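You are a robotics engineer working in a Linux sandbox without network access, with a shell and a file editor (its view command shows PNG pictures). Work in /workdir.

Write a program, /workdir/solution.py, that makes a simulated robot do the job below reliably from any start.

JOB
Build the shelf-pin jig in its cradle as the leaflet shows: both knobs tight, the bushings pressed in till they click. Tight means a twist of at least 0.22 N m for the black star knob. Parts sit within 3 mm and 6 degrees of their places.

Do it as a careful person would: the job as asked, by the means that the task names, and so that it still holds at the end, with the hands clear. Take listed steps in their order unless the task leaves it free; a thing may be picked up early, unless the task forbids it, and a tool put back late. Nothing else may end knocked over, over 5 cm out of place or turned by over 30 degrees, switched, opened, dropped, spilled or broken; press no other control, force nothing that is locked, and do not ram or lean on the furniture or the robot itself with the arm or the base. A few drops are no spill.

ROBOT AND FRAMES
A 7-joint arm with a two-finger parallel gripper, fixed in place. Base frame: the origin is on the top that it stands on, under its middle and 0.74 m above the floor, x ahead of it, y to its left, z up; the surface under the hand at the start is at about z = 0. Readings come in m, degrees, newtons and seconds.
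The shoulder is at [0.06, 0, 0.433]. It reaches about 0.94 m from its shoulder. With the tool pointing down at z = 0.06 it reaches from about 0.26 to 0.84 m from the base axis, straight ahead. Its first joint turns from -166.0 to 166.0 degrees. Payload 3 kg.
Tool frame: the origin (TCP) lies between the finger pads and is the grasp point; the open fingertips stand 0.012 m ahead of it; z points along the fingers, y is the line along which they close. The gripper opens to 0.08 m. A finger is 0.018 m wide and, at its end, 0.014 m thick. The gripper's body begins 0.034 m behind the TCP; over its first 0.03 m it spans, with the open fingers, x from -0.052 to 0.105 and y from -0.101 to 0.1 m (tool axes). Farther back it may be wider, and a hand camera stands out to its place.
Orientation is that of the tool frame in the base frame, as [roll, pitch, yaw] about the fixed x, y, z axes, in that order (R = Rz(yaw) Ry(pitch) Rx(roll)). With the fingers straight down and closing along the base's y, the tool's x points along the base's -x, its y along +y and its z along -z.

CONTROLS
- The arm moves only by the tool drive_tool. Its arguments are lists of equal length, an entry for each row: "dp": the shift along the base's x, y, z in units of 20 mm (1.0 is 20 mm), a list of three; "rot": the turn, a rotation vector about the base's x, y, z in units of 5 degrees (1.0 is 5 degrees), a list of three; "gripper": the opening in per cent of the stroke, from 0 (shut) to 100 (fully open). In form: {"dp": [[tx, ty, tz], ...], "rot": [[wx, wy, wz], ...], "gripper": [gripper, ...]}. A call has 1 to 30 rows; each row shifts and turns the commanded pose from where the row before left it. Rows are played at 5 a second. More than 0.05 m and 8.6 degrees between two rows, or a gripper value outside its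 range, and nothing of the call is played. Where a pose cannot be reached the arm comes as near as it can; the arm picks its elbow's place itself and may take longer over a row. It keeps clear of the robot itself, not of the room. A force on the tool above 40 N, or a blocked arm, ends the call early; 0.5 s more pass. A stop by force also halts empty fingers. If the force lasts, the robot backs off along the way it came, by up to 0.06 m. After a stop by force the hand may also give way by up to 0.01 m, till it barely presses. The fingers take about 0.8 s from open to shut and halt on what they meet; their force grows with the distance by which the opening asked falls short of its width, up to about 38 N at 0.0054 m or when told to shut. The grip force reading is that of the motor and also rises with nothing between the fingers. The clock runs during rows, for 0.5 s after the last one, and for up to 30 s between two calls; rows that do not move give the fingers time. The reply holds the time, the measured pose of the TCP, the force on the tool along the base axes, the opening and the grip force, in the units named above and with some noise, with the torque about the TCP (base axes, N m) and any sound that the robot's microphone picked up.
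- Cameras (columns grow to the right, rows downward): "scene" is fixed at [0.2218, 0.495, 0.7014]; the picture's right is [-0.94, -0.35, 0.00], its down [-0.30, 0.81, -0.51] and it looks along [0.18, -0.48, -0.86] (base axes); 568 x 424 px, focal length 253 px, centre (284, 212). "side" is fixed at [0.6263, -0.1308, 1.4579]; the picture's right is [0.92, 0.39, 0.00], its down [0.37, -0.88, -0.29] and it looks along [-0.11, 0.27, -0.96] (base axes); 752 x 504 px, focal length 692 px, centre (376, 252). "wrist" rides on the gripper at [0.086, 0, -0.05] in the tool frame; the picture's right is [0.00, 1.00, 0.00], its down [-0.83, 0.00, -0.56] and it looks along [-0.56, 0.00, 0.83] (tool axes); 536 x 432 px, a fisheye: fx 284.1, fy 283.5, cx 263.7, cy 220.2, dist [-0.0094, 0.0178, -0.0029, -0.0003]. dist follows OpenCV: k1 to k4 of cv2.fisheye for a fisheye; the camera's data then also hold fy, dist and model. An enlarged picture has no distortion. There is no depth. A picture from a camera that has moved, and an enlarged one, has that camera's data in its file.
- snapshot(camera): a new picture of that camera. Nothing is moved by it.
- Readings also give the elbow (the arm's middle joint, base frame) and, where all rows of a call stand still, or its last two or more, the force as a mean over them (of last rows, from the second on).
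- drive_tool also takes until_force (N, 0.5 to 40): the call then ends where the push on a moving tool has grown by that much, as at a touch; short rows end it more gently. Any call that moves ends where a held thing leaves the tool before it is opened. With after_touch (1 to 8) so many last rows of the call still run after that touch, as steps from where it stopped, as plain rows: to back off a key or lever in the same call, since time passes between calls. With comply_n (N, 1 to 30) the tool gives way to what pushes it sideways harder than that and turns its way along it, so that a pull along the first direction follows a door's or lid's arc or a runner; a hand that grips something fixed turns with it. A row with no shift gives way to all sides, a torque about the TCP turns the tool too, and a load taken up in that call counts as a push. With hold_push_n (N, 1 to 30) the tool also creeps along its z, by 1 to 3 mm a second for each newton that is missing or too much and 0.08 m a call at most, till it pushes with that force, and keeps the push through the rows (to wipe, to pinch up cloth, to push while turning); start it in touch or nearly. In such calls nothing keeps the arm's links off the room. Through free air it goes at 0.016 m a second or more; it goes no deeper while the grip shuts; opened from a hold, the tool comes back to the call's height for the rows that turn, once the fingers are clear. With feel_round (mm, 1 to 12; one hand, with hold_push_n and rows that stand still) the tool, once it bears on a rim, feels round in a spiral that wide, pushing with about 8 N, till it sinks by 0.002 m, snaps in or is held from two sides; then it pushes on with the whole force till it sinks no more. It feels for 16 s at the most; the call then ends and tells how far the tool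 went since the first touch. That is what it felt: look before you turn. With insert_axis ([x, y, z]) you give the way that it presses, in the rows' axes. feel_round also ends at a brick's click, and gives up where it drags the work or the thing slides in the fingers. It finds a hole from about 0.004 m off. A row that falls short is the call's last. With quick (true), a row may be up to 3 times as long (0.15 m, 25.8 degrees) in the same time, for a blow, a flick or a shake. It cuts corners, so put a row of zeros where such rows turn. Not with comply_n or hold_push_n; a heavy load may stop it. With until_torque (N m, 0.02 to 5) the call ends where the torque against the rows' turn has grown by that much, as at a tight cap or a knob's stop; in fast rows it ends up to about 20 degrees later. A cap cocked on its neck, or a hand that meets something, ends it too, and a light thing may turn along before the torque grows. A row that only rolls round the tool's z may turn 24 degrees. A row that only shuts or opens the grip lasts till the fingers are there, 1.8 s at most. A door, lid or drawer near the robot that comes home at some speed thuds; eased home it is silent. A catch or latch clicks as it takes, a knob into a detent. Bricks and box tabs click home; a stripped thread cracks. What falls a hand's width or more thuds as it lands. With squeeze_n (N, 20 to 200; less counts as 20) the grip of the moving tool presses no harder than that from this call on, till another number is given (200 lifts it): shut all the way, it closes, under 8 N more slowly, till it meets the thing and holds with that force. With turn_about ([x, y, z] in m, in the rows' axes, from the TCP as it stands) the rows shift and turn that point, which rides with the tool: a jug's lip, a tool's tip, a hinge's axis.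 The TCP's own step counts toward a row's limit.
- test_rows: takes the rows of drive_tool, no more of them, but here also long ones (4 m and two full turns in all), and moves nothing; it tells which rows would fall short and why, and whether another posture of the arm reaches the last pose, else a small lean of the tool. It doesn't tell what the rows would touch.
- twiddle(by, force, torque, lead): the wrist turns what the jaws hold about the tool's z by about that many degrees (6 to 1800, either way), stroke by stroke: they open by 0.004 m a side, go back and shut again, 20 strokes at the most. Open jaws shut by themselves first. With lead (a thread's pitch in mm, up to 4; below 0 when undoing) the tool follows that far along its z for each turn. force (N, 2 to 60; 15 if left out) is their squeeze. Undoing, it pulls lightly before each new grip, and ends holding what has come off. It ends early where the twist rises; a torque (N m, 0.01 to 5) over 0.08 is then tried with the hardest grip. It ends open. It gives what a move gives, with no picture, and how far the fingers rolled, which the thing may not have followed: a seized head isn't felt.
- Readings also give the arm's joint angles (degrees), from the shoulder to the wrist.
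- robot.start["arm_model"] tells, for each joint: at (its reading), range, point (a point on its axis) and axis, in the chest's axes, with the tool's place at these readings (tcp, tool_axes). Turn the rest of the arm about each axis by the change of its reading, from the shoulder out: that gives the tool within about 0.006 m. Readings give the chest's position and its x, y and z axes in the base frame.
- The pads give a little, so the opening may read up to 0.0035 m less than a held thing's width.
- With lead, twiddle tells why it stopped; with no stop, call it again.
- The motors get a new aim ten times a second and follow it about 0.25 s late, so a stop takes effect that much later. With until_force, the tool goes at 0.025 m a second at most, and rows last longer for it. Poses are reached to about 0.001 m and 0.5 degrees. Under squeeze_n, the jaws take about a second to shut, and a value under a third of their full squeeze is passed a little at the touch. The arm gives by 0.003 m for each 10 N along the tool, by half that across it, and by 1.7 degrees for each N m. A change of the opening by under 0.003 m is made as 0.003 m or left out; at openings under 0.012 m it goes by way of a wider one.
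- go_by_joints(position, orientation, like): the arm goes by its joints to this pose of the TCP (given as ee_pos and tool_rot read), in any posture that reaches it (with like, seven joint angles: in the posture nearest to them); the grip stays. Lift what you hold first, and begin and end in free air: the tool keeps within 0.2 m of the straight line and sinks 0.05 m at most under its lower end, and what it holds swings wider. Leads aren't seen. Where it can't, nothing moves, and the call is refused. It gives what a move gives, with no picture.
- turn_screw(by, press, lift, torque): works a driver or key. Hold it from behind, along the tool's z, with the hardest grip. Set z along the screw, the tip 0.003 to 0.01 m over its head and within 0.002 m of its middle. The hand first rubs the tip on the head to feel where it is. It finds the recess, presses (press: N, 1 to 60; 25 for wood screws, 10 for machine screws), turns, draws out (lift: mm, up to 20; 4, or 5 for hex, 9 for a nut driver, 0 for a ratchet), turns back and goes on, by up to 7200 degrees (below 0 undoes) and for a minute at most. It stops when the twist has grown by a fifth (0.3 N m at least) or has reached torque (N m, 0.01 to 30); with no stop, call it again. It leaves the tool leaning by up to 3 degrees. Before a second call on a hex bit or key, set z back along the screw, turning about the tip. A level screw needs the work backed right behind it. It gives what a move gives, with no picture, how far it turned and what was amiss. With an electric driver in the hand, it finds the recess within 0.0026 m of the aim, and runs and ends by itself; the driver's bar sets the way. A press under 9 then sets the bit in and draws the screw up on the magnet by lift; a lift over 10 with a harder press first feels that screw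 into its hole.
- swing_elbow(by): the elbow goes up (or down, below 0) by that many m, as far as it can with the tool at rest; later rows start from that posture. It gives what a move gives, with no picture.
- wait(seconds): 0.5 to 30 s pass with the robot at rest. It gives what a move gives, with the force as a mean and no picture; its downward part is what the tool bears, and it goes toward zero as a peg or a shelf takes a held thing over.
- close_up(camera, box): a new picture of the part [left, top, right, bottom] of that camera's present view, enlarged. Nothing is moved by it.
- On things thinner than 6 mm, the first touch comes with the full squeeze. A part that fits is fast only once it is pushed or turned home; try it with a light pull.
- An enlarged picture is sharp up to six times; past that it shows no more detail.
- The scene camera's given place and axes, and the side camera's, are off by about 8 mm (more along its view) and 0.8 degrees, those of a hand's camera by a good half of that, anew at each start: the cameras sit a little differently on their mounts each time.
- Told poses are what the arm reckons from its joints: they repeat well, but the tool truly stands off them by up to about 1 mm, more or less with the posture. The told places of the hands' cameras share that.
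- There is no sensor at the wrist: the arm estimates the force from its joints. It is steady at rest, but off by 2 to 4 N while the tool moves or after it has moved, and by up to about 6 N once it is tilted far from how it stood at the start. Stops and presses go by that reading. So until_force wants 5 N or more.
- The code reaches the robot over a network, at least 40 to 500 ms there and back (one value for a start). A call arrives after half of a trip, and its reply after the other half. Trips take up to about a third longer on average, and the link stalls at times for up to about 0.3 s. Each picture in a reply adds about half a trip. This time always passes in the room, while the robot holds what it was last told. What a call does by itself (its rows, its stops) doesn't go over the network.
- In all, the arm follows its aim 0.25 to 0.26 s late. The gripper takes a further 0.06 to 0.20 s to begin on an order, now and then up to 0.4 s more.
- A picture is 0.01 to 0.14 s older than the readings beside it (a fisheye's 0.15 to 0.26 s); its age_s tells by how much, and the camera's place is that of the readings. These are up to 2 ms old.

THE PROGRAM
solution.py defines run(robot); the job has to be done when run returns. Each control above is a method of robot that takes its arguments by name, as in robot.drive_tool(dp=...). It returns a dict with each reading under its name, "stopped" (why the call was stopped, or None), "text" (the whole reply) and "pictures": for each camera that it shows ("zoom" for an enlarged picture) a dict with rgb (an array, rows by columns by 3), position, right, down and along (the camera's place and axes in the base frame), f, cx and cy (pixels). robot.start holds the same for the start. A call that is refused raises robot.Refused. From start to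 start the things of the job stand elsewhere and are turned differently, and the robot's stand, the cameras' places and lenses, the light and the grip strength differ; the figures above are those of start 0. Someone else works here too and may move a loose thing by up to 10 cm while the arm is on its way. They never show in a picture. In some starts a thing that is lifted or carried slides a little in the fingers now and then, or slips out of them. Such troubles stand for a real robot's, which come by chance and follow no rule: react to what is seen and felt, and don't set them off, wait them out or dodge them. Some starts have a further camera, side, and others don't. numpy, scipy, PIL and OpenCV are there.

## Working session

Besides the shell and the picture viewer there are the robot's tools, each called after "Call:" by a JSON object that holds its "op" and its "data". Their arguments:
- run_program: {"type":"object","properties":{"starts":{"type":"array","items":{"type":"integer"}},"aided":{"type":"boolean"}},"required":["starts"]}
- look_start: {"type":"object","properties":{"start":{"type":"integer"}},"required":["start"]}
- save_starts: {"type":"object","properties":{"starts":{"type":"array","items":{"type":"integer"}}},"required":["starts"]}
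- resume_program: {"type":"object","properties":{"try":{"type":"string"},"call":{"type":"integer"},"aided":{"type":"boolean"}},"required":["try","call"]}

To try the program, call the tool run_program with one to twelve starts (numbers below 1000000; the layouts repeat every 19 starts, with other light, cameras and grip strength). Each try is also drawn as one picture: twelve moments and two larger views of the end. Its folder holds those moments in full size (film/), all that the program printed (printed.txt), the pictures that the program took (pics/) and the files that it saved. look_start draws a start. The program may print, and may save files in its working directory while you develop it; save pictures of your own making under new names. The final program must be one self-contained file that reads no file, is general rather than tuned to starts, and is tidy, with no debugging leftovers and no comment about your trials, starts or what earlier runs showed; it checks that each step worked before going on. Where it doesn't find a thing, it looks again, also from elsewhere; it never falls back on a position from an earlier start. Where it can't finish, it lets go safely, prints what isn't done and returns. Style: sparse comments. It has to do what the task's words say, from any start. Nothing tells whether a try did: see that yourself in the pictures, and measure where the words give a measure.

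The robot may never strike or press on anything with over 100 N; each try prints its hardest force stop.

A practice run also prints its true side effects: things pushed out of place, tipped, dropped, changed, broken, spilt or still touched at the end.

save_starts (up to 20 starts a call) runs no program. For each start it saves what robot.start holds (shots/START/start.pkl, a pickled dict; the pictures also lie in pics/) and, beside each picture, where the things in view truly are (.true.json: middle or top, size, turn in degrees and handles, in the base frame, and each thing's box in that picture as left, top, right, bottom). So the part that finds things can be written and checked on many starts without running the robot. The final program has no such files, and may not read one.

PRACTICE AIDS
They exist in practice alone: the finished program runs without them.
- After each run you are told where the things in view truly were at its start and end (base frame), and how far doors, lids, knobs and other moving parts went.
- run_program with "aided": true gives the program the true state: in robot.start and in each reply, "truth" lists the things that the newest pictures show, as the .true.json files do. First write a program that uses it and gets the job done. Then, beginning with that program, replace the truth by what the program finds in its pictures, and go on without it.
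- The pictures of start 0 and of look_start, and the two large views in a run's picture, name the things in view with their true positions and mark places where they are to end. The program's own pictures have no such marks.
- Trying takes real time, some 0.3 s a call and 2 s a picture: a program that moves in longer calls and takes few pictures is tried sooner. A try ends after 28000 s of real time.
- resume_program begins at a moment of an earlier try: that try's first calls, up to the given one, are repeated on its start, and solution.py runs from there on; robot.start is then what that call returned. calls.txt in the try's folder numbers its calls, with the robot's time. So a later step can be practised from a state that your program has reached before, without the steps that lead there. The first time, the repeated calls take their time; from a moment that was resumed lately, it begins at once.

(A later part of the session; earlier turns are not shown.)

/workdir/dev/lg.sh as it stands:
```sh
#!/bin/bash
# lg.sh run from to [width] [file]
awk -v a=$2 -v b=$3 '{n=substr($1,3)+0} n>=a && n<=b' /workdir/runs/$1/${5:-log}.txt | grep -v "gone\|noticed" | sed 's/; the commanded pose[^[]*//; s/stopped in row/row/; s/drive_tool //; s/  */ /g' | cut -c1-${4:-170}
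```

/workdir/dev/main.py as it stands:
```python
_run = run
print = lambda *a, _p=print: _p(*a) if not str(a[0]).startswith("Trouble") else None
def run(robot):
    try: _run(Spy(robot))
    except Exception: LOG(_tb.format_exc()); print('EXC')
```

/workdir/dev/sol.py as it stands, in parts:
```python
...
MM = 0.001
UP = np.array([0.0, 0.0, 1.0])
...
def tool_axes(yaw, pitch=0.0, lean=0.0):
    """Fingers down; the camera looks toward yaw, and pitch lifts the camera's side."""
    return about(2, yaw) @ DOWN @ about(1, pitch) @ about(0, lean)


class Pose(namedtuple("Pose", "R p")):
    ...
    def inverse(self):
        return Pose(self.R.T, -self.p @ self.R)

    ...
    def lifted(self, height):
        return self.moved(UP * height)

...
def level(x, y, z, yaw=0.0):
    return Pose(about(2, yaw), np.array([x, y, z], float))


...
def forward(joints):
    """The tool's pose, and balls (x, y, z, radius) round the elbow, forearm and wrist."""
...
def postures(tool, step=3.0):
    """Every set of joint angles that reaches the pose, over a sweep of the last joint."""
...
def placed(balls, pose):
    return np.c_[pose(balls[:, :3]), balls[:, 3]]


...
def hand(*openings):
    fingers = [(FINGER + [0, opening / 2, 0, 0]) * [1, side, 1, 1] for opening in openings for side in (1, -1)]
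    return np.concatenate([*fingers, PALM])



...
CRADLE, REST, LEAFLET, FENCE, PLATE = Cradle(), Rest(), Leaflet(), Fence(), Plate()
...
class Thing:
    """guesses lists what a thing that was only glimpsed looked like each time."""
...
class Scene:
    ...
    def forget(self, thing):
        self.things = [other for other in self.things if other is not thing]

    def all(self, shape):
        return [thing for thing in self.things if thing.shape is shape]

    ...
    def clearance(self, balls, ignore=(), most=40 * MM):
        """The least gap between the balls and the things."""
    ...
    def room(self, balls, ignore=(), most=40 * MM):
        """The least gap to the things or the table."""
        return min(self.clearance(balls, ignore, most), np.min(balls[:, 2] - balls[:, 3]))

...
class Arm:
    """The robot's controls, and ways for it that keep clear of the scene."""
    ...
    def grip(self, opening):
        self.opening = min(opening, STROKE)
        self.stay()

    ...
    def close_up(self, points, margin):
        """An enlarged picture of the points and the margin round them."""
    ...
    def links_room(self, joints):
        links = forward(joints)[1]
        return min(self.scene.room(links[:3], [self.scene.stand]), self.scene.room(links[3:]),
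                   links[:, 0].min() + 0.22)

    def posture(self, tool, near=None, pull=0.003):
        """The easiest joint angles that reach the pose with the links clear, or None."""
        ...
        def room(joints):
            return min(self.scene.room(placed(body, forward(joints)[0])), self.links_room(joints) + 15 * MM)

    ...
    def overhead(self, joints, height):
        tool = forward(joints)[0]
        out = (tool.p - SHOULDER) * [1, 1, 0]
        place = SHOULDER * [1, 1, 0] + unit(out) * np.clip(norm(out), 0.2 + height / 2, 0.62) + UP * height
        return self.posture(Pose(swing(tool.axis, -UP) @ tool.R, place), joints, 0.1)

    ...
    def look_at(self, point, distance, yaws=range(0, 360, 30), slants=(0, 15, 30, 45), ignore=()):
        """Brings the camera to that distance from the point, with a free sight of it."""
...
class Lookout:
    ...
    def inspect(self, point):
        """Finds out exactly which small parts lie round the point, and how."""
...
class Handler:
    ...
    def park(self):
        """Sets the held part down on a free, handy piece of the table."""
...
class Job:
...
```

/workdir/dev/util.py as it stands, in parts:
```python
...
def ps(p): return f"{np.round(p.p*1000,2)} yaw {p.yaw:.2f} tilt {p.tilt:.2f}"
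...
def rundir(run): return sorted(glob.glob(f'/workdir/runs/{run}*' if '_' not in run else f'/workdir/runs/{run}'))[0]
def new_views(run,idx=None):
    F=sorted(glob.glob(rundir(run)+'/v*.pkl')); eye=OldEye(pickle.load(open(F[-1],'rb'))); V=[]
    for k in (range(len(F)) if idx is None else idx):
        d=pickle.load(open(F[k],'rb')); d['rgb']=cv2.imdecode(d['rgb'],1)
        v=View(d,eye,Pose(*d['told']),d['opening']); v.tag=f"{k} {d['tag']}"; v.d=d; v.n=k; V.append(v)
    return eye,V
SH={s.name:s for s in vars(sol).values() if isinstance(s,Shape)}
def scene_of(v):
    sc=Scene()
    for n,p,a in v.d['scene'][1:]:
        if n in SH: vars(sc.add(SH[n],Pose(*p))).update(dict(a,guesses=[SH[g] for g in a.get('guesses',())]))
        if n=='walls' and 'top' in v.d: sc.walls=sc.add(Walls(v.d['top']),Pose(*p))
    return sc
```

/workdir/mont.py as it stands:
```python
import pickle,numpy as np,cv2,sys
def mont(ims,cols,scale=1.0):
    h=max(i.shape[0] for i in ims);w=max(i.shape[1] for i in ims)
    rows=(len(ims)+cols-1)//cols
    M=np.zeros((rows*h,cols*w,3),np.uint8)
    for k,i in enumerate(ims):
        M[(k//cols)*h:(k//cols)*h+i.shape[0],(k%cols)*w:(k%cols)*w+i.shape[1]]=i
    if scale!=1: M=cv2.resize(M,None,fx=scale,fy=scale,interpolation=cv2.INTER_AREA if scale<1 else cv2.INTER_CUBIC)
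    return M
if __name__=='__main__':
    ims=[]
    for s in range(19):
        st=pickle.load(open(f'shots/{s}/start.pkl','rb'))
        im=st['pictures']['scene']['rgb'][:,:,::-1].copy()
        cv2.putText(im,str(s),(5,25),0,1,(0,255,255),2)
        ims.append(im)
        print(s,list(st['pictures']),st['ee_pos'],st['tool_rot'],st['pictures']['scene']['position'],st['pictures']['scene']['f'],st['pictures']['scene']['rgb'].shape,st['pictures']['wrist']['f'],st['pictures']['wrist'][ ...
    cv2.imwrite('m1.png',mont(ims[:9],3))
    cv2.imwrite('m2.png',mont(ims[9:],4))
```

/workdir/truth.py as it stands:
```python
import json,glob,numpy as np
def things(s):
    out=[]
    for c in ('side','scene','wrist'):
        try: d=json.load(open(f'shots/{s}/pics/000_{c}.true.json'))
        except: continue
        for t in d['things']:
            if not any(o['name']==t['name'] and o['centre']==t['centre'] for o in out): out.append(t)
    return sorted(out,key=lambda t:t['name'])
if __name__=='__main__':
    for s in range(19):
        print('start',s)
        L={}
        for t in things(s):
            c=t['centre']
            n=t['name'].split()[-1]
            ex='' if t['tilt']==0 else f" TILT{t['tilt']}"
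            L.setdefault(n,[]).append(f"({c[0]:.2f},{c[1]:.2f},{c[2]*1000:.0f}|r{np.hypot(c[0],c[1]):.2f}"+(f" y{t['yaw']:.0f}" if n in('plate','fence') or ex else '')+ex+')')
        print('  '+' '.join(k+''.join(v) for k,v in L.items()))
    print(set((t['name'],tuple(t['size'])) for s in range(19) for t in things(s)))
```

```bash
cd /workdir; ls runs | tail -8; dev/lg.sh 018_start0 735 790 200; cat dev/sv.py; cat dev/resume.py; cat dev/util.py; cat ed.py build.py
```

```text
013_start18
014_start18
015_start18
016_start18
017_start18
018_start0
018_start5
018_start7
[c738 1501s v202] recognised index pin [417.62 398.29 17.69] yaw -93.19 tilt 0.4 score 0.62 [index pin]
[c741 1506s v202] grasp index pin [417.62 398.29 17.69] yaw -93.19 tilt 0.4 tool [417.64 398.26 26.19] yaw -66.19 tilt 180.0 [ 42.5 36.4 4.4 126.1 -8.6 17.6 -59.7]
[c743 1508s v203] last look [417.59 398.4 17.76] yaw -93.19 tilt 0.4 score 0.57
[c745 1513s v203] gripped 14.4 [-0.12 0.07 8.64] yaw 26.99 tilt 179.7
[c749 1517s v204] in hand [-1.57 0.13 8.57] yaw 24.93 tilt 169.4@-4 score 0.48 [ 0.18 -0.01 -0.98] 14.4
[c751 1520s v204] bring [505.42 254.91 72.71] yaw -154.30 tilt 169.4@-150 [ 32.6 29.3 -2.6 125.2 2.2 36.4 2.3]
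[c754 1523s v205] aim [-0.38 -0.32 -0.21]
[c757 1524s v207] in hand [-1.63 0.22 8.59] yaw 23.20 tilt 169.9@-7 score 0.45 [ 0.18 -0.02 -0.98] 14.4
[c757 1524s v207] target [ 0. -1.59 0.09] 0.734
[c758 1526s v207] aim [-0.02 0.41 0.38]
[c759 1528s v207] {'until_force': 7} [506.2 254.1 75.6] F [-1.6 2.4 -2.7] w 14.4 row 6: asked
[c759 1528s v207] aim [0.88 0.91 9.28]
[c760 1533s v207] {'hold_push_n': 8, 'feel_round': 3, 'insert_axis': [0, 0, -1]} [506.5 254.3 66.9] F [ 0.9 2.2 -0.3] w 14.3 row 2: it sank and bears again, or is held from two sides[the tool went sin
[c760 1533s v207] felt [1.27 1.11 3.08]
[c765 1539s v208] confirm [0. 0. 0.22] 0.005368 0.008731
[c773 1547s v212] recognised index pin [482.14 254.63 69.79] yaw -140.56 tilt 29.0@102 score 0.29 [index pin]
[c773 1547s v212] TROUBLE the index pin does not sit right
# sv.py run idx,idx,... [cols] [scale] [nodraw]
from util import *
run=sys.argv[1]; idx=[int(k) for k in sys.argv[2].split(',')]
cols=int(sys.argv[3]) if len(sys.argv)>3 else 3; sc=float(sys.argv[4]) if len(sys.argv)>4 else 0.6
eye,V=new_views(run,idx); ims=[]
for v in V:
    items=[] if len(sys.argv)>5 else [(t.shape,t.pose) for t in scene_of(v).things[1:] if norm(t.pose.p-v.camera.p)<0.4 and not getattr(t,'guesses',0)]
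    if v.d.get('load') and len(sys.argv)<=5: items.append((SH[v.d['load'][0]],v.tool@Pose(*v.d['load'][1])))
    im=draw(v,items); k=800*sc/max(im.shape[:2]); ims.append(cv2.resize(im,None,fx=k,fy=k,interpolation=cv2.INTER_AREA if k<1 else cv2.INTER_CUBIC))
cv2.imwrite('/workdir/m1.png',mont(ims,cols))
# resume.py run view first_step [extra files]: builds a solution that restores the state saved with that view
from util import *
run,k,first=sys.argv[1],int(sys.argv[2]),int(sys.argv[3])
d=pickle.load(open(sorted(glob.glob(rundir(run)+'/v*.pkl'))[k],'rb'))
st={a:d[a] for a in('scene','load','error','gain','mount','top','asked')}
open('/workdir/dev/_res.py','w').write(f'''
_ST=_pk.loads({pickle.dumps(st)!r})
_ji=Job.__init__; _js=Job.steps
def _job_init(j,robot):
    _ji(j,robot); a=j.arm; SH={{s.name:s for s in list(globals().values()) if isinstance(s,Shape)}}
    a.eye.error=_ST['error']; a.eye.gain=_ST['gain']; m=Pose(*_ST['mount']); a.eye.mounts=[np.r_[m.p,turn_of(m.R)]]*30; a.eye.told_mount=m
    for n,p,at in _ST['scene'][1:]:
        if n in SH: vars(j.scene.add(SH[n],Pose(*p))).update(dict(at,guesses=[SH[g] for g in at['guesses']]))
        if n=='walls': j.scene.walls=j.scene.add(Walls(_ST['top']),Pose(*p))
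    j.lookout.cradle=j.scene.all(CRADLE)[0]; a.opening=_ST['asked']
    if _ST['load']: a.load=Thing(SH[_ST['load'][0]],Pose(*_ST['load'][1]))
Job.__init__=_job_init
Job.steps=lambda j:_js(j)[{first}:]
''')
build.build(['/workdir/dev/log.py','/workdir/dev/_res.py',*sys.argv[4:],'/workdir/dev/main.py']); print('call',d['calls'])
import sys,glob,pickle; sys.path[:0]=['/workdir','/workdir/dev']
import build; build.build((),'/workdir/dev/sol.py')
import sol
from sol import *
from mont import mont
np.set_printoptions(suppress=True,precision=2,linewidth=200)
def old_views(run,pat=None):
    L=pickle.load(open(glob.glob(f'/workdir/runs/{run}*')[0]+'/log.pkl','rb'))
    L=[p for p in L if abs(np.linalg.norm(p['position']-p['p'])-0.1)<0.02]
    eye=Eye(L[0],Pose(L[0]['R'],L[0]['p'])); V=[]
    for p in L:
        v=View(p,eye,eye.note(p,Pose(p['R'],p['p'])),p['gw']); v.tag=p['tag']; V.append(v)
    return eye,V
def draw(v,items,scale=1,im=None):
    if im is None: im=cv2.resize(v.rgb[:,:,::-1],None,fx=scale,fy=scale,interpolation=cv2.INTER_CUBIC)
    for shape,pose in items:
        e=shape.visible(pose.local(v.camera.p)); P=pose(e.point); P=P[v.shows(P)]
        for u in (v.project(P)+0.5)*scale-0.5: cv2.circle(im,(int(u[0]*16),int(u[1]*16)),12,(0,255,0),-1,cv2.LINE_AA,4)
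    cv2.putText(im,getattr(v,'tag',''),(5,20),0,0.6,(0,255,255),2)
    return im
def ps(p): return f"{np.round(p.p*1000,2)} yaw {p.yaw:.2f} tilt {p.tilt:.2f}"
import os
class OldEye(Eye):
    def __init__(s,d): s.told_mount=Pose(*d['mount']); s.error=d['error']; s.gain=d['gain']; s.lens=None
def rundir(run): return sorted(glob.glob(f'/workdir/runs/{run}*' if '_' not in run else f'/workdir/runs/{run}'))[0]
def new_views(run,idx=None):
    F=sorted(glob.glob(rundir(run)+'/v*.pkl')); eye=OldEye(pickle.load(open(F[-1],'rb'))); V=[]
    for k in (range(len(F)) if idx is None else idx):
        d=pickle.load(open(F[k],'rb')); d['rgb']=cv2.imdecode(d['rgb'],1)
        v=View(d,eye,Pose(*d['told']),d['opening']); v.tag=f"{k} {d['tag']}"; v.d=d; v.n=k; V.append(v)
    return eye,V
SH={s.name:s for s in vars(sol).values() if isinstance(s,Shape)}
def scene_of(v):
    sc=Scene()
    for n,p,a in v.d['scene'][1:]:
        if n in SH: vars(sc.add(SH[n],Pose(*p))).update(dict(a,guesses=[SH[g] for g in a.get('guesses',())]))
        if n=='walls' and 'top' in v.d: sc.walls=sc.add(Walls(v.d['top']),Pose(*p))
    return sc
def sub(f,*pairs):
    import glob
    f=f if '/' in f else glob.glob(f'/workdir/src/*{f}*.py')[0]
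    s=open(f).read()
    for a,b in pairs:
        if isinstance(a,tuple):
            i=s.index(a[0]); j=s.index(a[1],i) if a[1] else len(s); s=s[:i]+b+s[j:]
        else:
            if a not in s: print('MISSING',f,a[:70])
            s=s.replace(a,b)
    open(f,'w').write(s)
import sys,glob
def build(extra=(),out='/workdir/solution.py'):
    s=''.join(open(f).read() for f in sorted(glob.glob('/workdir/src/*.py')))
    for f in extra: s+='\n'+open(f).read()
    open(out,'w').write(s)
if __name__=='__main__':
    build(sys.argv[1:]); build((),'/workdir/dev/sol.py')
```

```bash
cd /workdir; dev/lg.sh 018_start7 305 345 200;  dev/lg.sh 018_start0 755 775 150 moves
```

```text
[c305 561s v83] in hand [ 0.38 -1.46 11.75] yaw 162.45 tilt 179.6 score 0.54 [-0.01 0. -1. ] 33.3
[c305 561s v83] target [-0.22 -0.82 0.02] 0.4141
[c306 563s v83] aim [-0.16 -0.14 -0.09]
[c307 565s v83] {'until_force': 6} [298.8 -57.3 86.3] F [-0.8 1.1 1.2] w 33.3 row 7: asked
[c307 565s v83] aim [-0.25 -0.07 7.71]
[c308 629s v83] twiddle {'by': 1000, 'force': 20, 'torque': 0.33, 'lead': 1.25} [298. -58.4 83.9] F [-0.3 0.7 -0.4] w 51.4 [fingers rolled: 940.0; strokes: 6]
[c309 694s v83] twiddle {'by': 1000, 'force': 20, 'torque': 0.33, 'lead': 1.25} [299.7 -56.9 82.4] F [1.5 1.3 0.3] w 51.4 [fingers rolled: 900.0; strokes: 6]
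[c310 732s v83] twiddle {'by': 1000, 'force': 20, 'torque': 0.33, 'lead': 1.25} [298.9 -57.8 82.2] F [ 1.1 1.6 -1.4] w 51.4 the twist at the wrist rose to the torque asked for [fingers rolled: 323.0; 
[c311 744s v83] twiddle {'by': 120, 'force': 20, 'torque': 0.33, 'lead': 1.25} [298.6 -58.1 82.1] F [1.4 1.9 0. ] w 51.4 the twist at the wrist rose to the torque asked for [fingers rolled: 1.0; strok
[c315 749s v84] confirm [-0.2 0.74 -0.2 ] 0.326 0.6544
[c315 749s v84] DONE knob 2
[c323 756s v88] recognised bushing [254.43 97.69 10.41] yaw 34.85 tilt 0.2 score 0.70 [bushing; knob; washer]
[c326 763s v88] grasp bushing [254.43 97.69 10.41] yaw 34.85 tilt 0.2 tool [254.42 97.67 23.91] yaw -46.15 tilt 180.0 [ -14.2 26. 18.3 161. -126.2 9.8 -4.8]
[c328 764s v89] last look [254.48 98.11 10.38] yaw 34.85 tilt 0.2 score 0.76
[c330 769s v89] gripped 18.5 [ 0.07 -0.06 14.52] yaw -80.95 tilt 179.8
[c334 773s v90] in hand [-0.41 -0.32 14.78] yaw -81.09 tilt 179.5 score 0.81 [ 0.01 -0.01 -1. ] 18.5
[c334 773s v90] TROUBLE there is no room for the hand
[c334 773s v90] TROUBLE there is no room for the hand
[c334 773s v90] TROUBLE there is no room for the hand
[c334 773s v90] TROUBLE there is no room for the hand
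[c334 773s v90] TROUBLE there is no room for the hand
[c334 773s v90] TROUBLE there is no room for the hand
[c334 773s v90] TROUBLE there is no room for the hand
[c337 796s v90] park [400. 500. 25.82] yaw -90.00 tilt 180.0 [400.32 500.41 11.04] yaw -8.91 tilt 0.5
[c756 1524s] [505.1 254.7 92.6] F [ 0. 0.7 -1.2] w 14.4 rot [-179.1, -10.4, -154.0] T [-0.31, 0.22, 0.19] q [32.3, 35.6, -2.2, 123.7, 2.3, 31.2, 2.2]
[c758 1526s] [505.3 253.6 81.2] F [-0.5 1.7 -3.1] w 14.4 rot [-179.1, -10.0, -156.2] T [-0.17, 0.21, 0.27] q [32.2, 37.2, -2.2, 123.4, 3.2, 29.5, 3.5]
[c759 1528s] {'until_force': 7} [506.2 254.1 75.6] F [-1.6 2.4 -2.7] w 14.4 row 6: asked[-179.1, -10.0, -156.2] T [-0.29, 0.06, 0.32] q [32.1, 38.1, -
[c760 1533s] {'hold_push_n': 8, 'feel_round': 3, 'insert_axis': [0, 0, -1]} [506.5 254.3 66.9] F [ 0.9 2.2 -0.3] w 14.3 row 2: it sank and bears again
[c761 1535s] [506.5 254.3 66.8] F [ 0.6 2. -1.2] w 22.2 rot [-179.0, -9.5, -156.4] T [-0.35, 0.29, 0.17] q [32.2, 39.4, -2.1, 122.6, 3.1, 27.7, 3.8]
[c762 1537s] [511.7 257.3 106.9] F [-0.9 1.4 -2.7] w 22.2 rot [-179.0, -9.5, -156.4] T [-0.26, -0.04, 0.01] q [32.3, 34.0, -2.4, 123.7, 2.7, 32.0, 4.1
[c763 1538s] [512.2 257.1 136.6] F [-0.9 3.3 -3. ] w 22.2 rot [-179.0, -9.5, -156.4] T [-0.46, -0.01, 0.19] q [32.4, 29.8, -2.6, 124.8, 2.3, 35.1, 4.4
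[c764 1539s] [512.4 257.2 136.6] F [-1.1 3.4 -3.4] w 22.2 rot [-179.0, -9.5, -156.4] T [-0.53, 0.02, 0.21] q [32.4, 29.8, -2.6, 124.8, 2.3, 35.1, 4.4]
[c766 1541s] go_by_joints [492.6 254.3 177.1] F [-0.1 1.9 -2.2] w 22.2 rot [-179.8, 2.0, -150.0] T [-0.36, 0.05, 0.09] q [32.2, 19.4, -1.5, 137.9, 0.7
[c767 1542s] [492.8 254.5 177. ] F [ 0. 1.9 -2.1] w 22.2 rot [-179.8, 1.9, -150.0] T [-0.37, 0.06, 0.1] q [32.2, 19.5, -1.5, 137.8, 0.7, 20.9, 0.1]
[c770 1546s] go_by_joints [507.2 266.5 176.7] F [-2.4 4.7 0.1] w 22.2 rot [180.0, 1.9, 120.0] T [-0.71, -0.32, 0.17] q [36.8, 21.9, -5.5, 132.9, 0.3, 
[c771 1547s] [507.3 266.5 176.8] F [-2.4 4.5 0.2] w 22.2 rot [-180.0, 1.9, 120.1] T [-0.71, -0.32, 0.17] q [36.8, 21.9, -5.4, 132.9, 0.3, 25.3, 91.4]
[c774 1550s] go_by_joints [552.8 219.2 296.6] F [-1.2 3.1 -1.2] w 22.2 rot [179.9, -28.0, 120.0] T [-0.35, 0.08, -0.02] q [9.5, 13.0, 7.5, 123.4, 31.9
[c775 1551s] [552.8 219.2 296.4] F [-1.4 3.2 -1.3] w 22.2 rot [179.9, -28.0, 119.9] T [-0.35, 0.07, 0.0] q [9.5, 13.0, 7.5, 123.4, 31.8, 54.9, 55.9]
```

```bash
cd /workdir/dev; python3 sv.py 018_start0 203,204,205,206,207,209 3 0.62
```

```text
(no output)
```

View /workdir/m1.png

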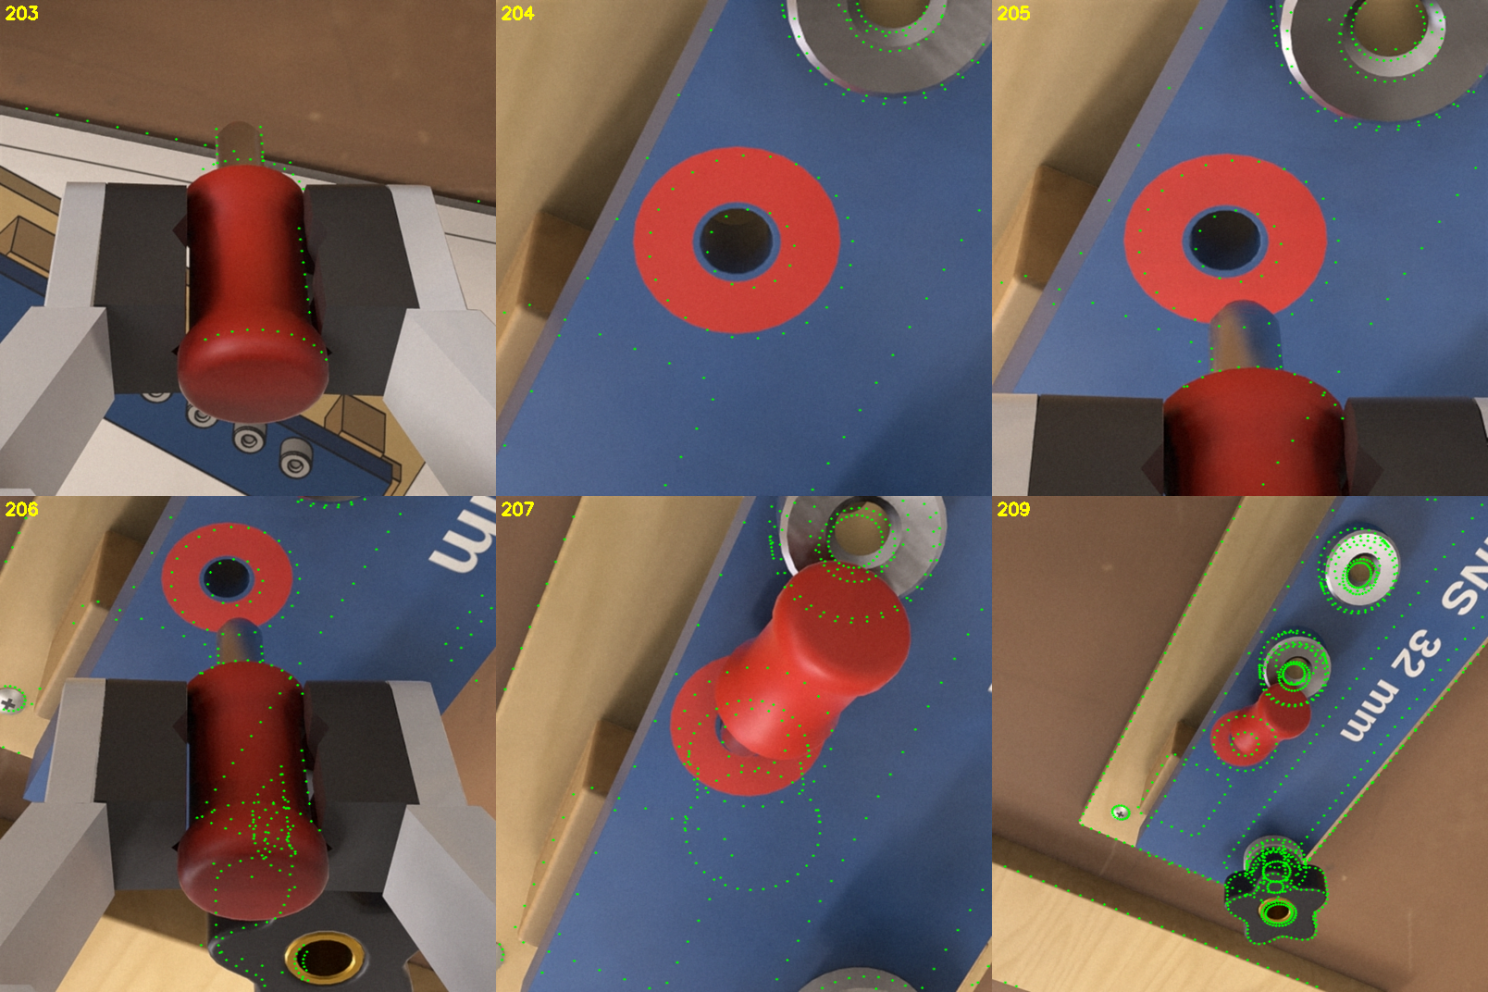

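```bash
cd /workdir/dev; cat > t10.py <<'E'
from util import *
eye,V=new_views('018_start7',[89]); v=V[0]; sc=scene_of(v)
print([ (t.shape.name, ps(t.pose)) for t in sc.things if t.fitted or t.shape in (CRADLE,LEAFLET)])
load=Pose(*v.d['load'][1]); seat=sc.all(PLATE)[0].pose@level(-80*MM,-17*MM,7*MM); print(seat.p)
body=hand(0.0185,0.0265)
for yaw in range(0,360,15):
    tool=seat@level(0,0,9*MM,yaw)@load.inverse()
    P=postures(tool); H=postures(tool.lifted(0.065))
    def lr(j):
        links=forward(j)[1]; return min(sc.room(links[:3],[sc.stand]),sc.room(links[3:]))
    print(yaw, round(sc.clearance(placed(body,tool))/MM,1), round(sc.clearance(placed(body,tool.lifted(.065)))/MM,1), len(P), len(H), [round(max(map(lr,x),default=0)/MM) for x in (P,H)], P[:,3].min(initial=999))
E
python3 t10.py
```

```text
[('leaflet', '[ 490.23 -127.82    0.  ] yaw -135.34 tilt 0.00'), ('cradle', '[362.26  42.43  -0.2 ] yaw -131.42 tilt 0.00'), ('fence', '[376.71  30.78  24.8 ] yaw -131.40 tilt 0.00'), ('guide plate', '[363.51  42.58  43.8 ] yaw -131.26 tilt 0.00'), ('washer', '[454.83 120.38  52.36] yaw 63.60 tilt 0.11'), ('washer', '[298.73 -58.42  53.12] yaw -161.40 tilt 0.09'), ('knob', '[453.96 119.54  65.48] yaw -0.87 tilt 0.28'), ('knob', '[298.25 -57.81  66.62] yaw -11.55 tilt 0.33')]
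[0.4  0.11 0.05]
0 12.5 40.0 110 92 [40, 40] 125.61195943358376
15 12.5 40.0 100 92 [40, 40] 125.60922379085284
30 12.5 40.0 90 86 [40, 40] 125.60724257282084
45 12.5 40.0 88 76 [40, 40] 125.60615078321692
60 12.5 40.0 94 70 [40, 40] 125.6060228176172
75 12.5 40.0 103 80 [40, 40] 125.60686739567095
90 8.0 40.0 108 90 [40, 40] 125.60862696713656
105 4.5 40.0 107 89 [40, 40] 125.7141757690762
120 5.2 40.0 102 84 [40, 40] 125.71759348523818
135 5.4 40.0 97 80 [40, 40] 125.72128781638679
150 4.4 40.0 97 85 [40, 40] 125.62167850315316
165 7.4 40.0 100 90 [40, 40] 125.62532510243352
180 12.5 40.0 105 92 [40, 40] 125.62862887515081
195 12.5 40.0 106 92 [40, 40] 125.6313646626308
210 12.5 40.0 95 84 [40, 40] 125.63334601100735
225 12.5 40.0 90 74 [40, 40] 125.63443788162567
240 12.5 40.0 95 67 [40, 40] 125.63456585720175
255 12.5 40.0 97 74 [40, 40] 125.63372121541332
270 8.1 40.0 97 79 [40, 40] 125.63196152357955
285 4.6 40.0 97 79 [40, 40] 125.6294067138316
300 5.2 40.0 97 76 [40, 40] 125.62623090670454
315 5.4 40.0 93 71 [40, 40] 125.62265054122898
330 4.3 40.0 92 76 [40, 40] 125.61890962147856
345 7.3 40.0 97 86 [40, 40] 125.6152630859329
```

```bash
cd /workdir/dev; dev=1; grep "^\[c33[1-4] " ../runs/018_start7/moves.txt | cut -c1-220; cat >> util.py <<'E'
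def fake_arm(v,joints):
    a=Arm.__new__(Arm); a.scene=scene_of(v); a.joints=np.array(joints,float); a.pose=forward(a.joints)[0]; a.width=v.opening; a.opening=v.d['asked']; a.eye=v.eye
    a.load=v.d['load'] and Thing(SH[v.d['load'][0]],Pose(*v.d['load'][1])); return a
def joints_at(run,call):
    import re
    L=[l for l in open(rundir(run)+'/moves.txt') if int(l[2:].split()[0])<=call]
    return np.array(eval(L[-1].split(' q ')[-1]))
E
cat > t10.py <<'E'
from util import *
eye,V=new_views('018_start7',[89]); v=V[0]; a=fake_arm(v,joints_at('018_start7',334)); sc=a.scene
seat=sc.all(PLATE)[0].pose@level(-80*MM,-17*MM,7*MM); body=a.body()
def room(j): return round(sc.room(placed(body,forward(j)[0]))/MM), round(a.links_room(j)/MM)
print(room(a.joints))
g=a.posture(seat.lifted(.074)@a.load.pose.inverse()); print(g)
for h in (.2,.3,.42,.55):
    o=[a.overhead(j,h) for j in (a.joints,g)]; print(h,o)
    for x,y in ((a.joints,o[0]),(o[0],o[1])): print([room(j) for j in np.linspace(x,y,8)])
E
python3 t10.py
```

```text
[c331 770s] drive_tool  [254.   98.   64.7] F [ 1.4  1.5 -2. ] w 18.5   rot [-180.0, 0.1, -46.1] T [-0.29, 0.06, 0.09] q [-16.6, 32.7, 20.0, 158.2, -130.7, 14.0, -1.9]
[c332 772s] drive_tool  [254.9  97.6 135.3] F [ 0.3  1.5 -1.8] w 18.5   rot [-180.0, 0.1, -46.1] T [-0.27, 0.01, -0.01] q [-6.3, 11.4, 9.3, 169.2, -104.8, 1.8, -26.3]
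[c333 773s] drive_tool  [255.   97.4 135. ] F [ 0.6  1.3 -1.8] w 18.5   rot [-180.0, 0.0, -46.0] T [-0.24, 0.03, -0.02] q [-6.4, 11.5, 9.4, 169.1, -105.1, 1.9, -26.1]
(33, -39)
[ -8.77  15.36  18.39 158.77 -36.06   8.16  77.  ]
0.2 [array([  70.09,   18.75,  -52.23,  144.81, -146.57,  -27.46,   35.  ]), array([-29.65,  -0.31,  48.2 , 162.97,   0.79,  17.24,  50.  ])]
[(33, -39), (40, -17), (40, 5), (40, 27), (40, 40), (40, 40), (40, 40), (40, 40)]
[(40, 40), (40, 40), (40, 40), (40, 40), (40, 40), (40, 40), (40, 40), (40, 40)]
0.3 [array([ 47.53, -23.42, -23.56, 163.16, -14.5 ,  39.4 , -97.  ]), array([ 17.06, -19.52,   1.42, 161.44,   0.77,  38.08,  50.  ])]
[(33, -39), (40, -37), (40, -32), (40, -23), (40, -13), (40, -2), (40, 15), (40, 36)]
[(40, 36), (40, 40), (40, 40), (40, 40), (40, 40), (40, 40), (40, 40), (40, 40)]
0.42 [array([  38.89,  -23.75,  -11.65,  144.49,   -5.45,   58.94, -103.  ]), array([  8.43, -23.58,   9.39, 144.51,   4.38,  58.86,  47.  ])]
[(33, -39), (40, -23), (40, -4), (40, 17), (40, 39), (40, 40), (40, 40), (40, 40)]
[(40, 40), (40, 40), (40, 40), (40, 40), (40, 40), (40, 40), (40, 40), (40, 40)]
0.55 [array([  33.53,  -15.74,   -6.1 ,  118.13,   -1.69,   77.53, -106.  ]), array([  1.37, -16.25,  14.89, 118.1 ,   4.22,  77.66,  47.  ])]
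[(33, -39), (40, -3), (40, 35), (40, 40), (40, 40), (40, 40), (40, 40), (40, 40)]
[(40, 40), (40, 40), (40, 40), (40, 40), (40, 40), (40, 40), (40, 40), (40, 40)]
```

```bash
cd /workdir; for r in 016_start18 018_start0 018_start5 018_start7; do echo $r; grep -h twiddle runs/$r/moves.txt | sed "s/'force': 20, //; s/'lead': 1.25//; s/the twist at the wrist rose to the//; s/rot \[[^]]*\]//; s/  */ /g; s/ q \[.*, \([^,]*\)\]/ q7 \1/" | cut -c1-210; done; ls runs/018_start0 | grep -v "^v"; cat dev/truth.py 2>/dev/null | head -30
```

```text
016_start18
[c86 424s] twiddle {'by': 1200, 'torque': 0.35, , 'force': 20} [484.6 158.2 81.1] F [ 0.3 -0.2 2.2] w 51.6 [fingers rolled: 1200.0; strokes: 7] T [0.06, 0.16, 0.08] q7 99.9
[c87 487s] twiddle {'by': 1200, 'torque': 0.35, , 'force': 20} [486.1 157.1 78. ] F [-1. 1. -0.2] w 51.6 [fingers rolled: 910.0; strokes: 6] T [-0.05, 0.02, -0.01] q7 110.3
[c88 522s] twiddle {'by': 1200, 'torque': 0.35, , 'force': 20} [485.7 158.3 77.5] F [0.8 0.1 0.1] w 51.3 torque asked for [fingers rolled: 190.0; strokes: 4] T [0.1, 0.16, 0.03] q7 -11.3
[c123 624s] twiddle {'by': 1200, 'torque': 0.35, , 'force': 20} [333.7 -22.1 82.3] F [-0.5 0.3 0.7] w 51.3 [fingers rolled: 1010.0; strokes: 7] T [0.01, 0.02, 0.0] q7 116.6
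[c124 688s] twiddle {'by': 1200, 'torque': 0.35, , 'force': 20} [331.9 -22.6 79.5] F [ 0.2 -0.5 0.8] w 51.3 [fingers rolled: 900.0; strokes: 6] T [0.08, 0.15, 0.04] q7 115.1
[c125 736s] twiddle {'by': 1200, 'torque': 0.35, , 'force': 20} [332.5 -23.6 79.2] F [ 0. -1. -1.1] w 51.3 torque asked for [fingers rolled: 319.0; strokes: 6] T [0.13, 0.01, 0.12] q7 23.8
018_start0
[c364 608s] twiddle {'by': 1000, 'torque': 0.33, } [303.8 284. 86.5] F [-2.6 1.7 -2.5] w 52.2 [fingers rolled: 1000.0; strokes: 6] T [-0.12, -0.05, 0.21] q7 93.0
[c365 674s] twiddle {'by': 1000, 'torque': 0.33, } [306.7 284. 87.5] F [-1.1 1.8 -1.4] w 52.1 [fingers rolled: 910.0; strokes: 6] T [-0.31, -0.1, 0.13] q7 103.9
[c366 712s] twiddle {'by': 1000, 'torque': 0.33, } [306.3 284.5 87.9] F [-1.8 0.9 -0.9] w 50.5 torque asked for [fingers rolled: 313.0; strokes: 4] T [-0.13, 0.04, -0.09] q7 55.3
[c367 734s] twiddle {'by': 120, 'torque': 0.33, } [306. 285.7 87.5] F [-4.3 1.8 -2.1] w 50.5 torque asked for [fingers rolled: 32.0; strokes: 2] T [-0.35, -0.38, 0.22] q7 42.2
[c404 804s] twiddle {'by': 1000, 'torque': 0.33, } [544.3 293. 90.3] F [-0.8 1.1 -1. ] w 0 the grip shut on nothing [fingers rolled: 180.0; strokes: 2] T [-0.04, -0.14, 0.01] q7 -38.2
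[c405 806s] twiddle {'by': 1000, 'torque': 0.33, } [544.3 293. 90.3] F [-0.9 1.2 -1. ] w 0 the jaws are shut, and hold nothing [fingers rolled: 0.0; strokes: 0] T [-0.05, -0.15, 0.01] q7 -38.2
[c406 808s] twiddle {'by': 1000, 'torque': 0.33, } [544.3 293. 90.3] F [-0.7 1.1 -1.1] w 0 the jaws are shut, and hold nothing [fingers rolled: 0.0; strokes: 0] T [-0.02, -0.14, 0.01] q7 -38.2
[c407 811s] twiddle {'by': 1000, 'torque': 0.33, } [544.3 293. 90.3] F [-0.8 1. -1.2] w 0 the jaws are shut, and hold nothing [fingers rolled: 0.0; strokes: 0] T [-0.03, -0.16, 0.02] q7 -38.2
[c408 813s] twiddle {'by': 1000, 'torque': 0.33, } [544.4 293. 90.3] F [-1. 1.1 -1.1] w 0 the jaws are shut, and hold nothing [fingers rolled: 0.0; strokes: 0] T [-0.04, -0.15, 0.03] q7 -38.2
[c409 815s] twiddle {'by': 1000, 'torque': 0.33, } [544.4 293. 90.3] F [-1. 1. -1.2] w 0 the jaws are shut, and hold nothing [fingers rolled: 0.0; strokes: 0] T [-0.02, -0.16, 0.02] q7 -38.2
[c410 818s] twiddle {'by': 1000, 'torque': 0.33, } [544.4 293. 90.3] F [-0.9 1.1 -1.1] w 0 the jaws are shut, and hold nothing [fingers rolled: 0.0; strokes: 0] T [-0.04, -0.16, 0.03] q7 -38.2
[c513 1014s] twiddle {'by': 1000, 'torque': 0.33, } [541.4 290.1 84.7] F [-0.3 0.9 -2.8] w 51.5 [fingers rolled: 1000.0; strokes: 6] T [-0.25, -0.13, 0.29] q7 101.3
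[c514 1078s] twiddle {'by': 1000, 'torque': 0.33, } [543.3 289.8 82.2] F [-2.4 1.8 -2.3] w 51.5 [fingers rolled: 910.0; strokes: 6] T [-0.35, 0.0, 0.18] q7 113.9
[c515 1123s] twiddle {'by': 1000, 'torque': 0.33, } [542.6 289. 80.3] F [-0.4 1.8 -2.5] w 51.9 torque asked for [fingers rolled: 260.0; strokes: 5] T [-0.41, 0.15, 0.04] q7 -0.8
[c516 1134s] twiddle {'by': 120, 'torque': 0.33, } [542.7 288.8 81.1] F [-1.1 2.4 -3.3] w 52.8 [fingers rolled: 120.0; strokes: 2] T [-0.22, -0.03, 0.25] q7 90.1
[c517 1166s] twiddle {'by': 120, 'torque': 0.33, } [542.8 287.3 81. ] F [-2.7 1.5 -2.4] w 52.1 [fingers rolled: 120.0; strokes: 3] T [-0.11, -0.12, 0.15] q7 89.9
[c518 1198s] twiddle {'by': 120, 'torque': 0.33, } [543.7 288.1 80.1] F [-1.3 3.5 -1. ] w 52.1 [fingers rolled: 120.0; strokes: 3] T [-0.58, -0.11, -0.08] q7 90.1
[c519 1216s] twiddle {'by': 120, 'torque': 0.33, } [542.7 287.6 80.9] F [-1. 2. -1.1] w 52.1 [fingers rolled: 120.0; strokes: 2] T [-0.41, 0.13, 0.06] q7 90.7
018_start5
[c324 482s] twiddle {'by': 1000, 'torque': 0.33, } [421.7 183.3 82.2] F [-0.6 0.2 0.1] w 52.1 [fingers rolled: 980.0; strokes: 6] T [-0.01, 0.04, -0.02] q7 104.3
[c325 547s] twiddle {'by': 1000, 'torque': 0.33, } [421.5 182.2 79.3] F [-2.1 1.4 -1.2] w 52.1 [fingers rolled: 900.0; strokes: 6] T [-0.08, -0.09, -0.11] q7 102.2
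[c326 585s] twiddle {'by': 1000, 'torque': 0.33, } [420.7 182.1 78. ] F [-2. -1.6 -0.1] w 52.3 torque asked for [fingers rolled: 312.0; strokes: 4] T [0.13, 0.01, -0.05] q7 57.5
[c327 598s] twiddle {'by': 120, 'torque': 0.33, } [420.5 182.9 78. ] F [ 0.3 0.7 -0.1] w 52.3 torque asked for [fingers rolled: 2.0; strokes: 2] T [-0.01, 0.08, -0.04] q7 62.0
[c363 703s] twiddle {'by': 1000, 'torque': 0.33, } [270. 4.5 86.5] F [-0.8 0. -0.8] w 51.4 [fingers rolled: 1000.0; strokes: 7] T [-0.12, 0.07, -0.01] q7 20.6
[c364 770s] twiddle {'by': 1000, 'torque': 0.33, } [270.1 2.3 89.3] F [-2.5 -0.6 -1.4] w 50.9 [fingers rolled: 1000.0; strokes: 7] T [0.02, -0.24, -0.04] q7 81.7
[c365 813s] twiddle {'by': 1000, 'torque': 0.33, } [270. 4.3 88.3] F [-1.2 0.6 -1.3] w 50.9 torque asked for [fingers rolled: 220.0; strokes: 5] T [0.03, -0.1, -0.01] q7 88.9
[c366 837s] twiddle {'by': 120, 'torque': 0.33, } [269.5 7.2 92.3] F [-0.3 0.2 -1.5] w 0 the grip shut on nothing [fingers rolled: 11.0; strokes: 1] T [-0.04, 0.07, 0.04] q7 67.6
[c367 839s] twiddle {'by': 120, 'torque': 0.33, } [269.5 7.2 92.3] F [-0.4 0.2 -1.6] w 0 the jaws are shut, and hold nothing [fingers rolled: 0.0; strokes: 0] T [-0.08, 0.07, 0.03] q7 67.6
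[c368 841s] twiddle {'by': 120, 'torque': 0.33, } [269.5 7.2 92.3] F [-0.4 0.2 -1.5] w 0 the jaws are shut, and hold nothing [fingers rolled: 0.0; strokes: 0] T [-0.05, 0.09, 0.03] q7 67.6
[c369 843s] twiddle {'by': 120, 'torque': 0.33, } [269.5 7.2 92.3] F [-0.4 0.3 -1.5] w 0 the jaws are shut, and hold nothing [fingers rolled: 0.0; strokes: 0] T [-0.06, 0.08, 0.04] q7 67.6
018_start7
[c269 406s] twiddle {'by': 1000, 'torque': 0.33, } [452.1 122.3 81.6] F [0.6 2.1 0.2] w 52.9 [fingers rolled: 1000.0; strokes: 7] T [-0.19, 0.08, 0.08] q7 85.9
[c270 470s] twiddle {'by': 1000, 'torque': 0.33, } [453.3 122.1 80.8] F [ 0.9 0.6 -1.7] w 53.6 [fingers rolled: 920.0; strokes: 6] T [-0.08, 0.05, 0.07] q7 103.0
[c271 514s] twiddle {'by': 1000, 'torque': 0.33, } [453.2 120.8 82.1] F [ 0.5 0.9 -1.3] w 52.5 torque asked for [fingers rolled: 234.0; strokes: 5] T [-0.16, -0.13, -0.01] q7 -47.8
[c272 526s] twiddle {'by': 120, 'torque': 0.33, } [453.5 121.5 82.4] F [ 0.9 2.5 -1.8] w 51.4 torque asked for [fingers rolled: 1.0; strokes: 2] T [-0.36, 0.09, 0.02] q7 -46.0
[c308 629s] twiddle {'by': 1000, 'torque': 0.33, } [298. -58.4 83.9] F [-0.3 0.7 -0.4] w 51.4 [fingers rolled: 940.0; strokes: 6] T [-0.13, 0.04, 0.09] q7 119.2
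[c309 694s] twiddle {'by': 1000, 'torque': 0.33, } [299.7 -56.9 82.4] F [1.5 1.3 0.3] w 51.4 [fingers rolled: 900.0; strokes: 6] T [-0.32, 0.2, 0.07] q7 119.0
[c310 732s] twiddle {'by': 1000, 'torque': 0.33, } [298.9 -57.8 82.2] F [ 1.1 1.6 -1.4] w 51.4 torque asked for [fingers rolled: 323.0; strokes: 4] T [-0.1, 0.15, 0.09] q7 64.1
[c311 744s] twiddle {'by': 120, 'torque': 0.33, } [298.6 -58.1 82.1] F [1.4 1.9 0. ] w 51.4 torque asked for [fingers rolled: 1.0; strokes: 2] T [-0.18, 0.1, 0.04] q7 68.9
calls.txt
film
film.png
log.txt
moves.txt
pics
printed.txt
solution.py
```

```bash
cd /workdir/dev; cat > x_pin.py <<'E'
def _exp(j):
    a=j.arm; h=j.handler
    h.stance=lambda: Pose(tool_axes(0,50),np.array([0,0,0.03]))
    t=h.park(); p=t.pose.p*[1,1,0]+UP*0.008
    a.grip(0.08)
    for yaws,sl in ((range(0,360,30),(0,10)),(range(0,120,30),(25,15)),(range(120,240,30),(25,15)),(range(240,360,30),(25,15))):
        if a.look_at(p,0.16,yaws,sl): a.close_up(p,45*MM)
    j.scene.forget(t); j.lookout.inspect(p)
Job.steps=lambda j:[("exp",lambda:_exp(j))]
E
python3 resume.py 018_start0 203 0 /workdir/dev/x_pin.py
```

```text
call 749
```

Call:
{"op": "resume_program", "data": {"try": "018_start0", "call": 748}}

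```text
start 0: the program ran to its end; ended at 1566 s after 34 calls; force stops 2, the hardest at 40 N; side effects: none; picture: runs/019_start0/film.png
truly, at the start (base frame, m): studded maple fence middle [0.487, 0.087, 0.027], turned 20.0 degrees; blue guide plate middle [0.792, 0.352, 0.018], turned 105.0 degrees; red index pin middle [0.418, 0.398, 0.018], turned 23.0 degrees; white nylon washer middle [0.669, 0.338, 0.029], turned 1.0 degrees; white nylon washer middle [0.668, 0.393, 0.029], turned 1.0 degrees; steel drill bushing middle [0.305, 0.406, 0.011], turned 129.0 degrees; steel drill bushing middle [0.105, 0.466, 0.011], turned 149.0 degrees; steel drill bushing middle [0.358, 0.378, 0.011], turned 142.0 degrees; steel drill bushing middle [0.255, 0.406, 0.011], turned 55.0 degrees; steel drill bushing middle [0.304, 0.328, 0.011], turned -171.0 degrees; black star knob middle [0.591, 0.342, 0.011], turned -143.0 degrees; black star knob middle [0.446, 0.266, 0.023], turned 78.0 degrees
truly, at the end (base frame, m): studded maple fence middle [0.426, 0.287, 0.039], turned 1.0 degrees; blue guide plate middle [0.425, 0.269, 0.044], turned 1.0 degrees; red index pin middle [0.504, 0.0, 0.008], turned -27.0 degrees; white nylon washer middle [0.307, 0.286, 0.053], turned -24.0 degrees; white nylon washer middle [0.543, 0.288, 0.053], turned -50.0 degrees; steel drill bushing middle [0.409, 0.252, 0.049], turned 160.0 degrees; steel drill bushing middle [0.473, 0.252, 0.049], turned 156.0 degrees; steel drill bushing middle [0.345, 0.251, 0.049], turned 155.0 degrees; steel drill bushing middle [0.441, 0.252, 0.049], turned 98.0 degrees; steel drill bushing middle [0.377, 0.251, 0.049], turned 132.0 degrees; black star knob middle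 [0.306, 0.286, 0.067], turned 153.0 degrees; black star knob middle [0.543, 0.29, 0.067], turned 146.0 degrees; knob holder middle [0.67, 0.293, 0.017], turned 1.0 degrees
The jig is built.
```

```bash
cd /workdir/dev; tail -3 ../runs/019_start0/log.txt | cut -c1-200; python3 sv.py 019_start0 1,2,3,4 2 0.85 n
```

```text
[c4 1524s v0] park [520.  20.  30.] yaw -120.00 tilt 130.0@-120 [516.73  14.33  24.36] yaw -158.22 tilt 49.7@60
[c32 1560s v9]   recognised index pin [503.56   0.36   8.56] yaw -28.33 tilt 88.8@62 score 0.55 [index pin]
[c32 1560s v9] DONE exp
```

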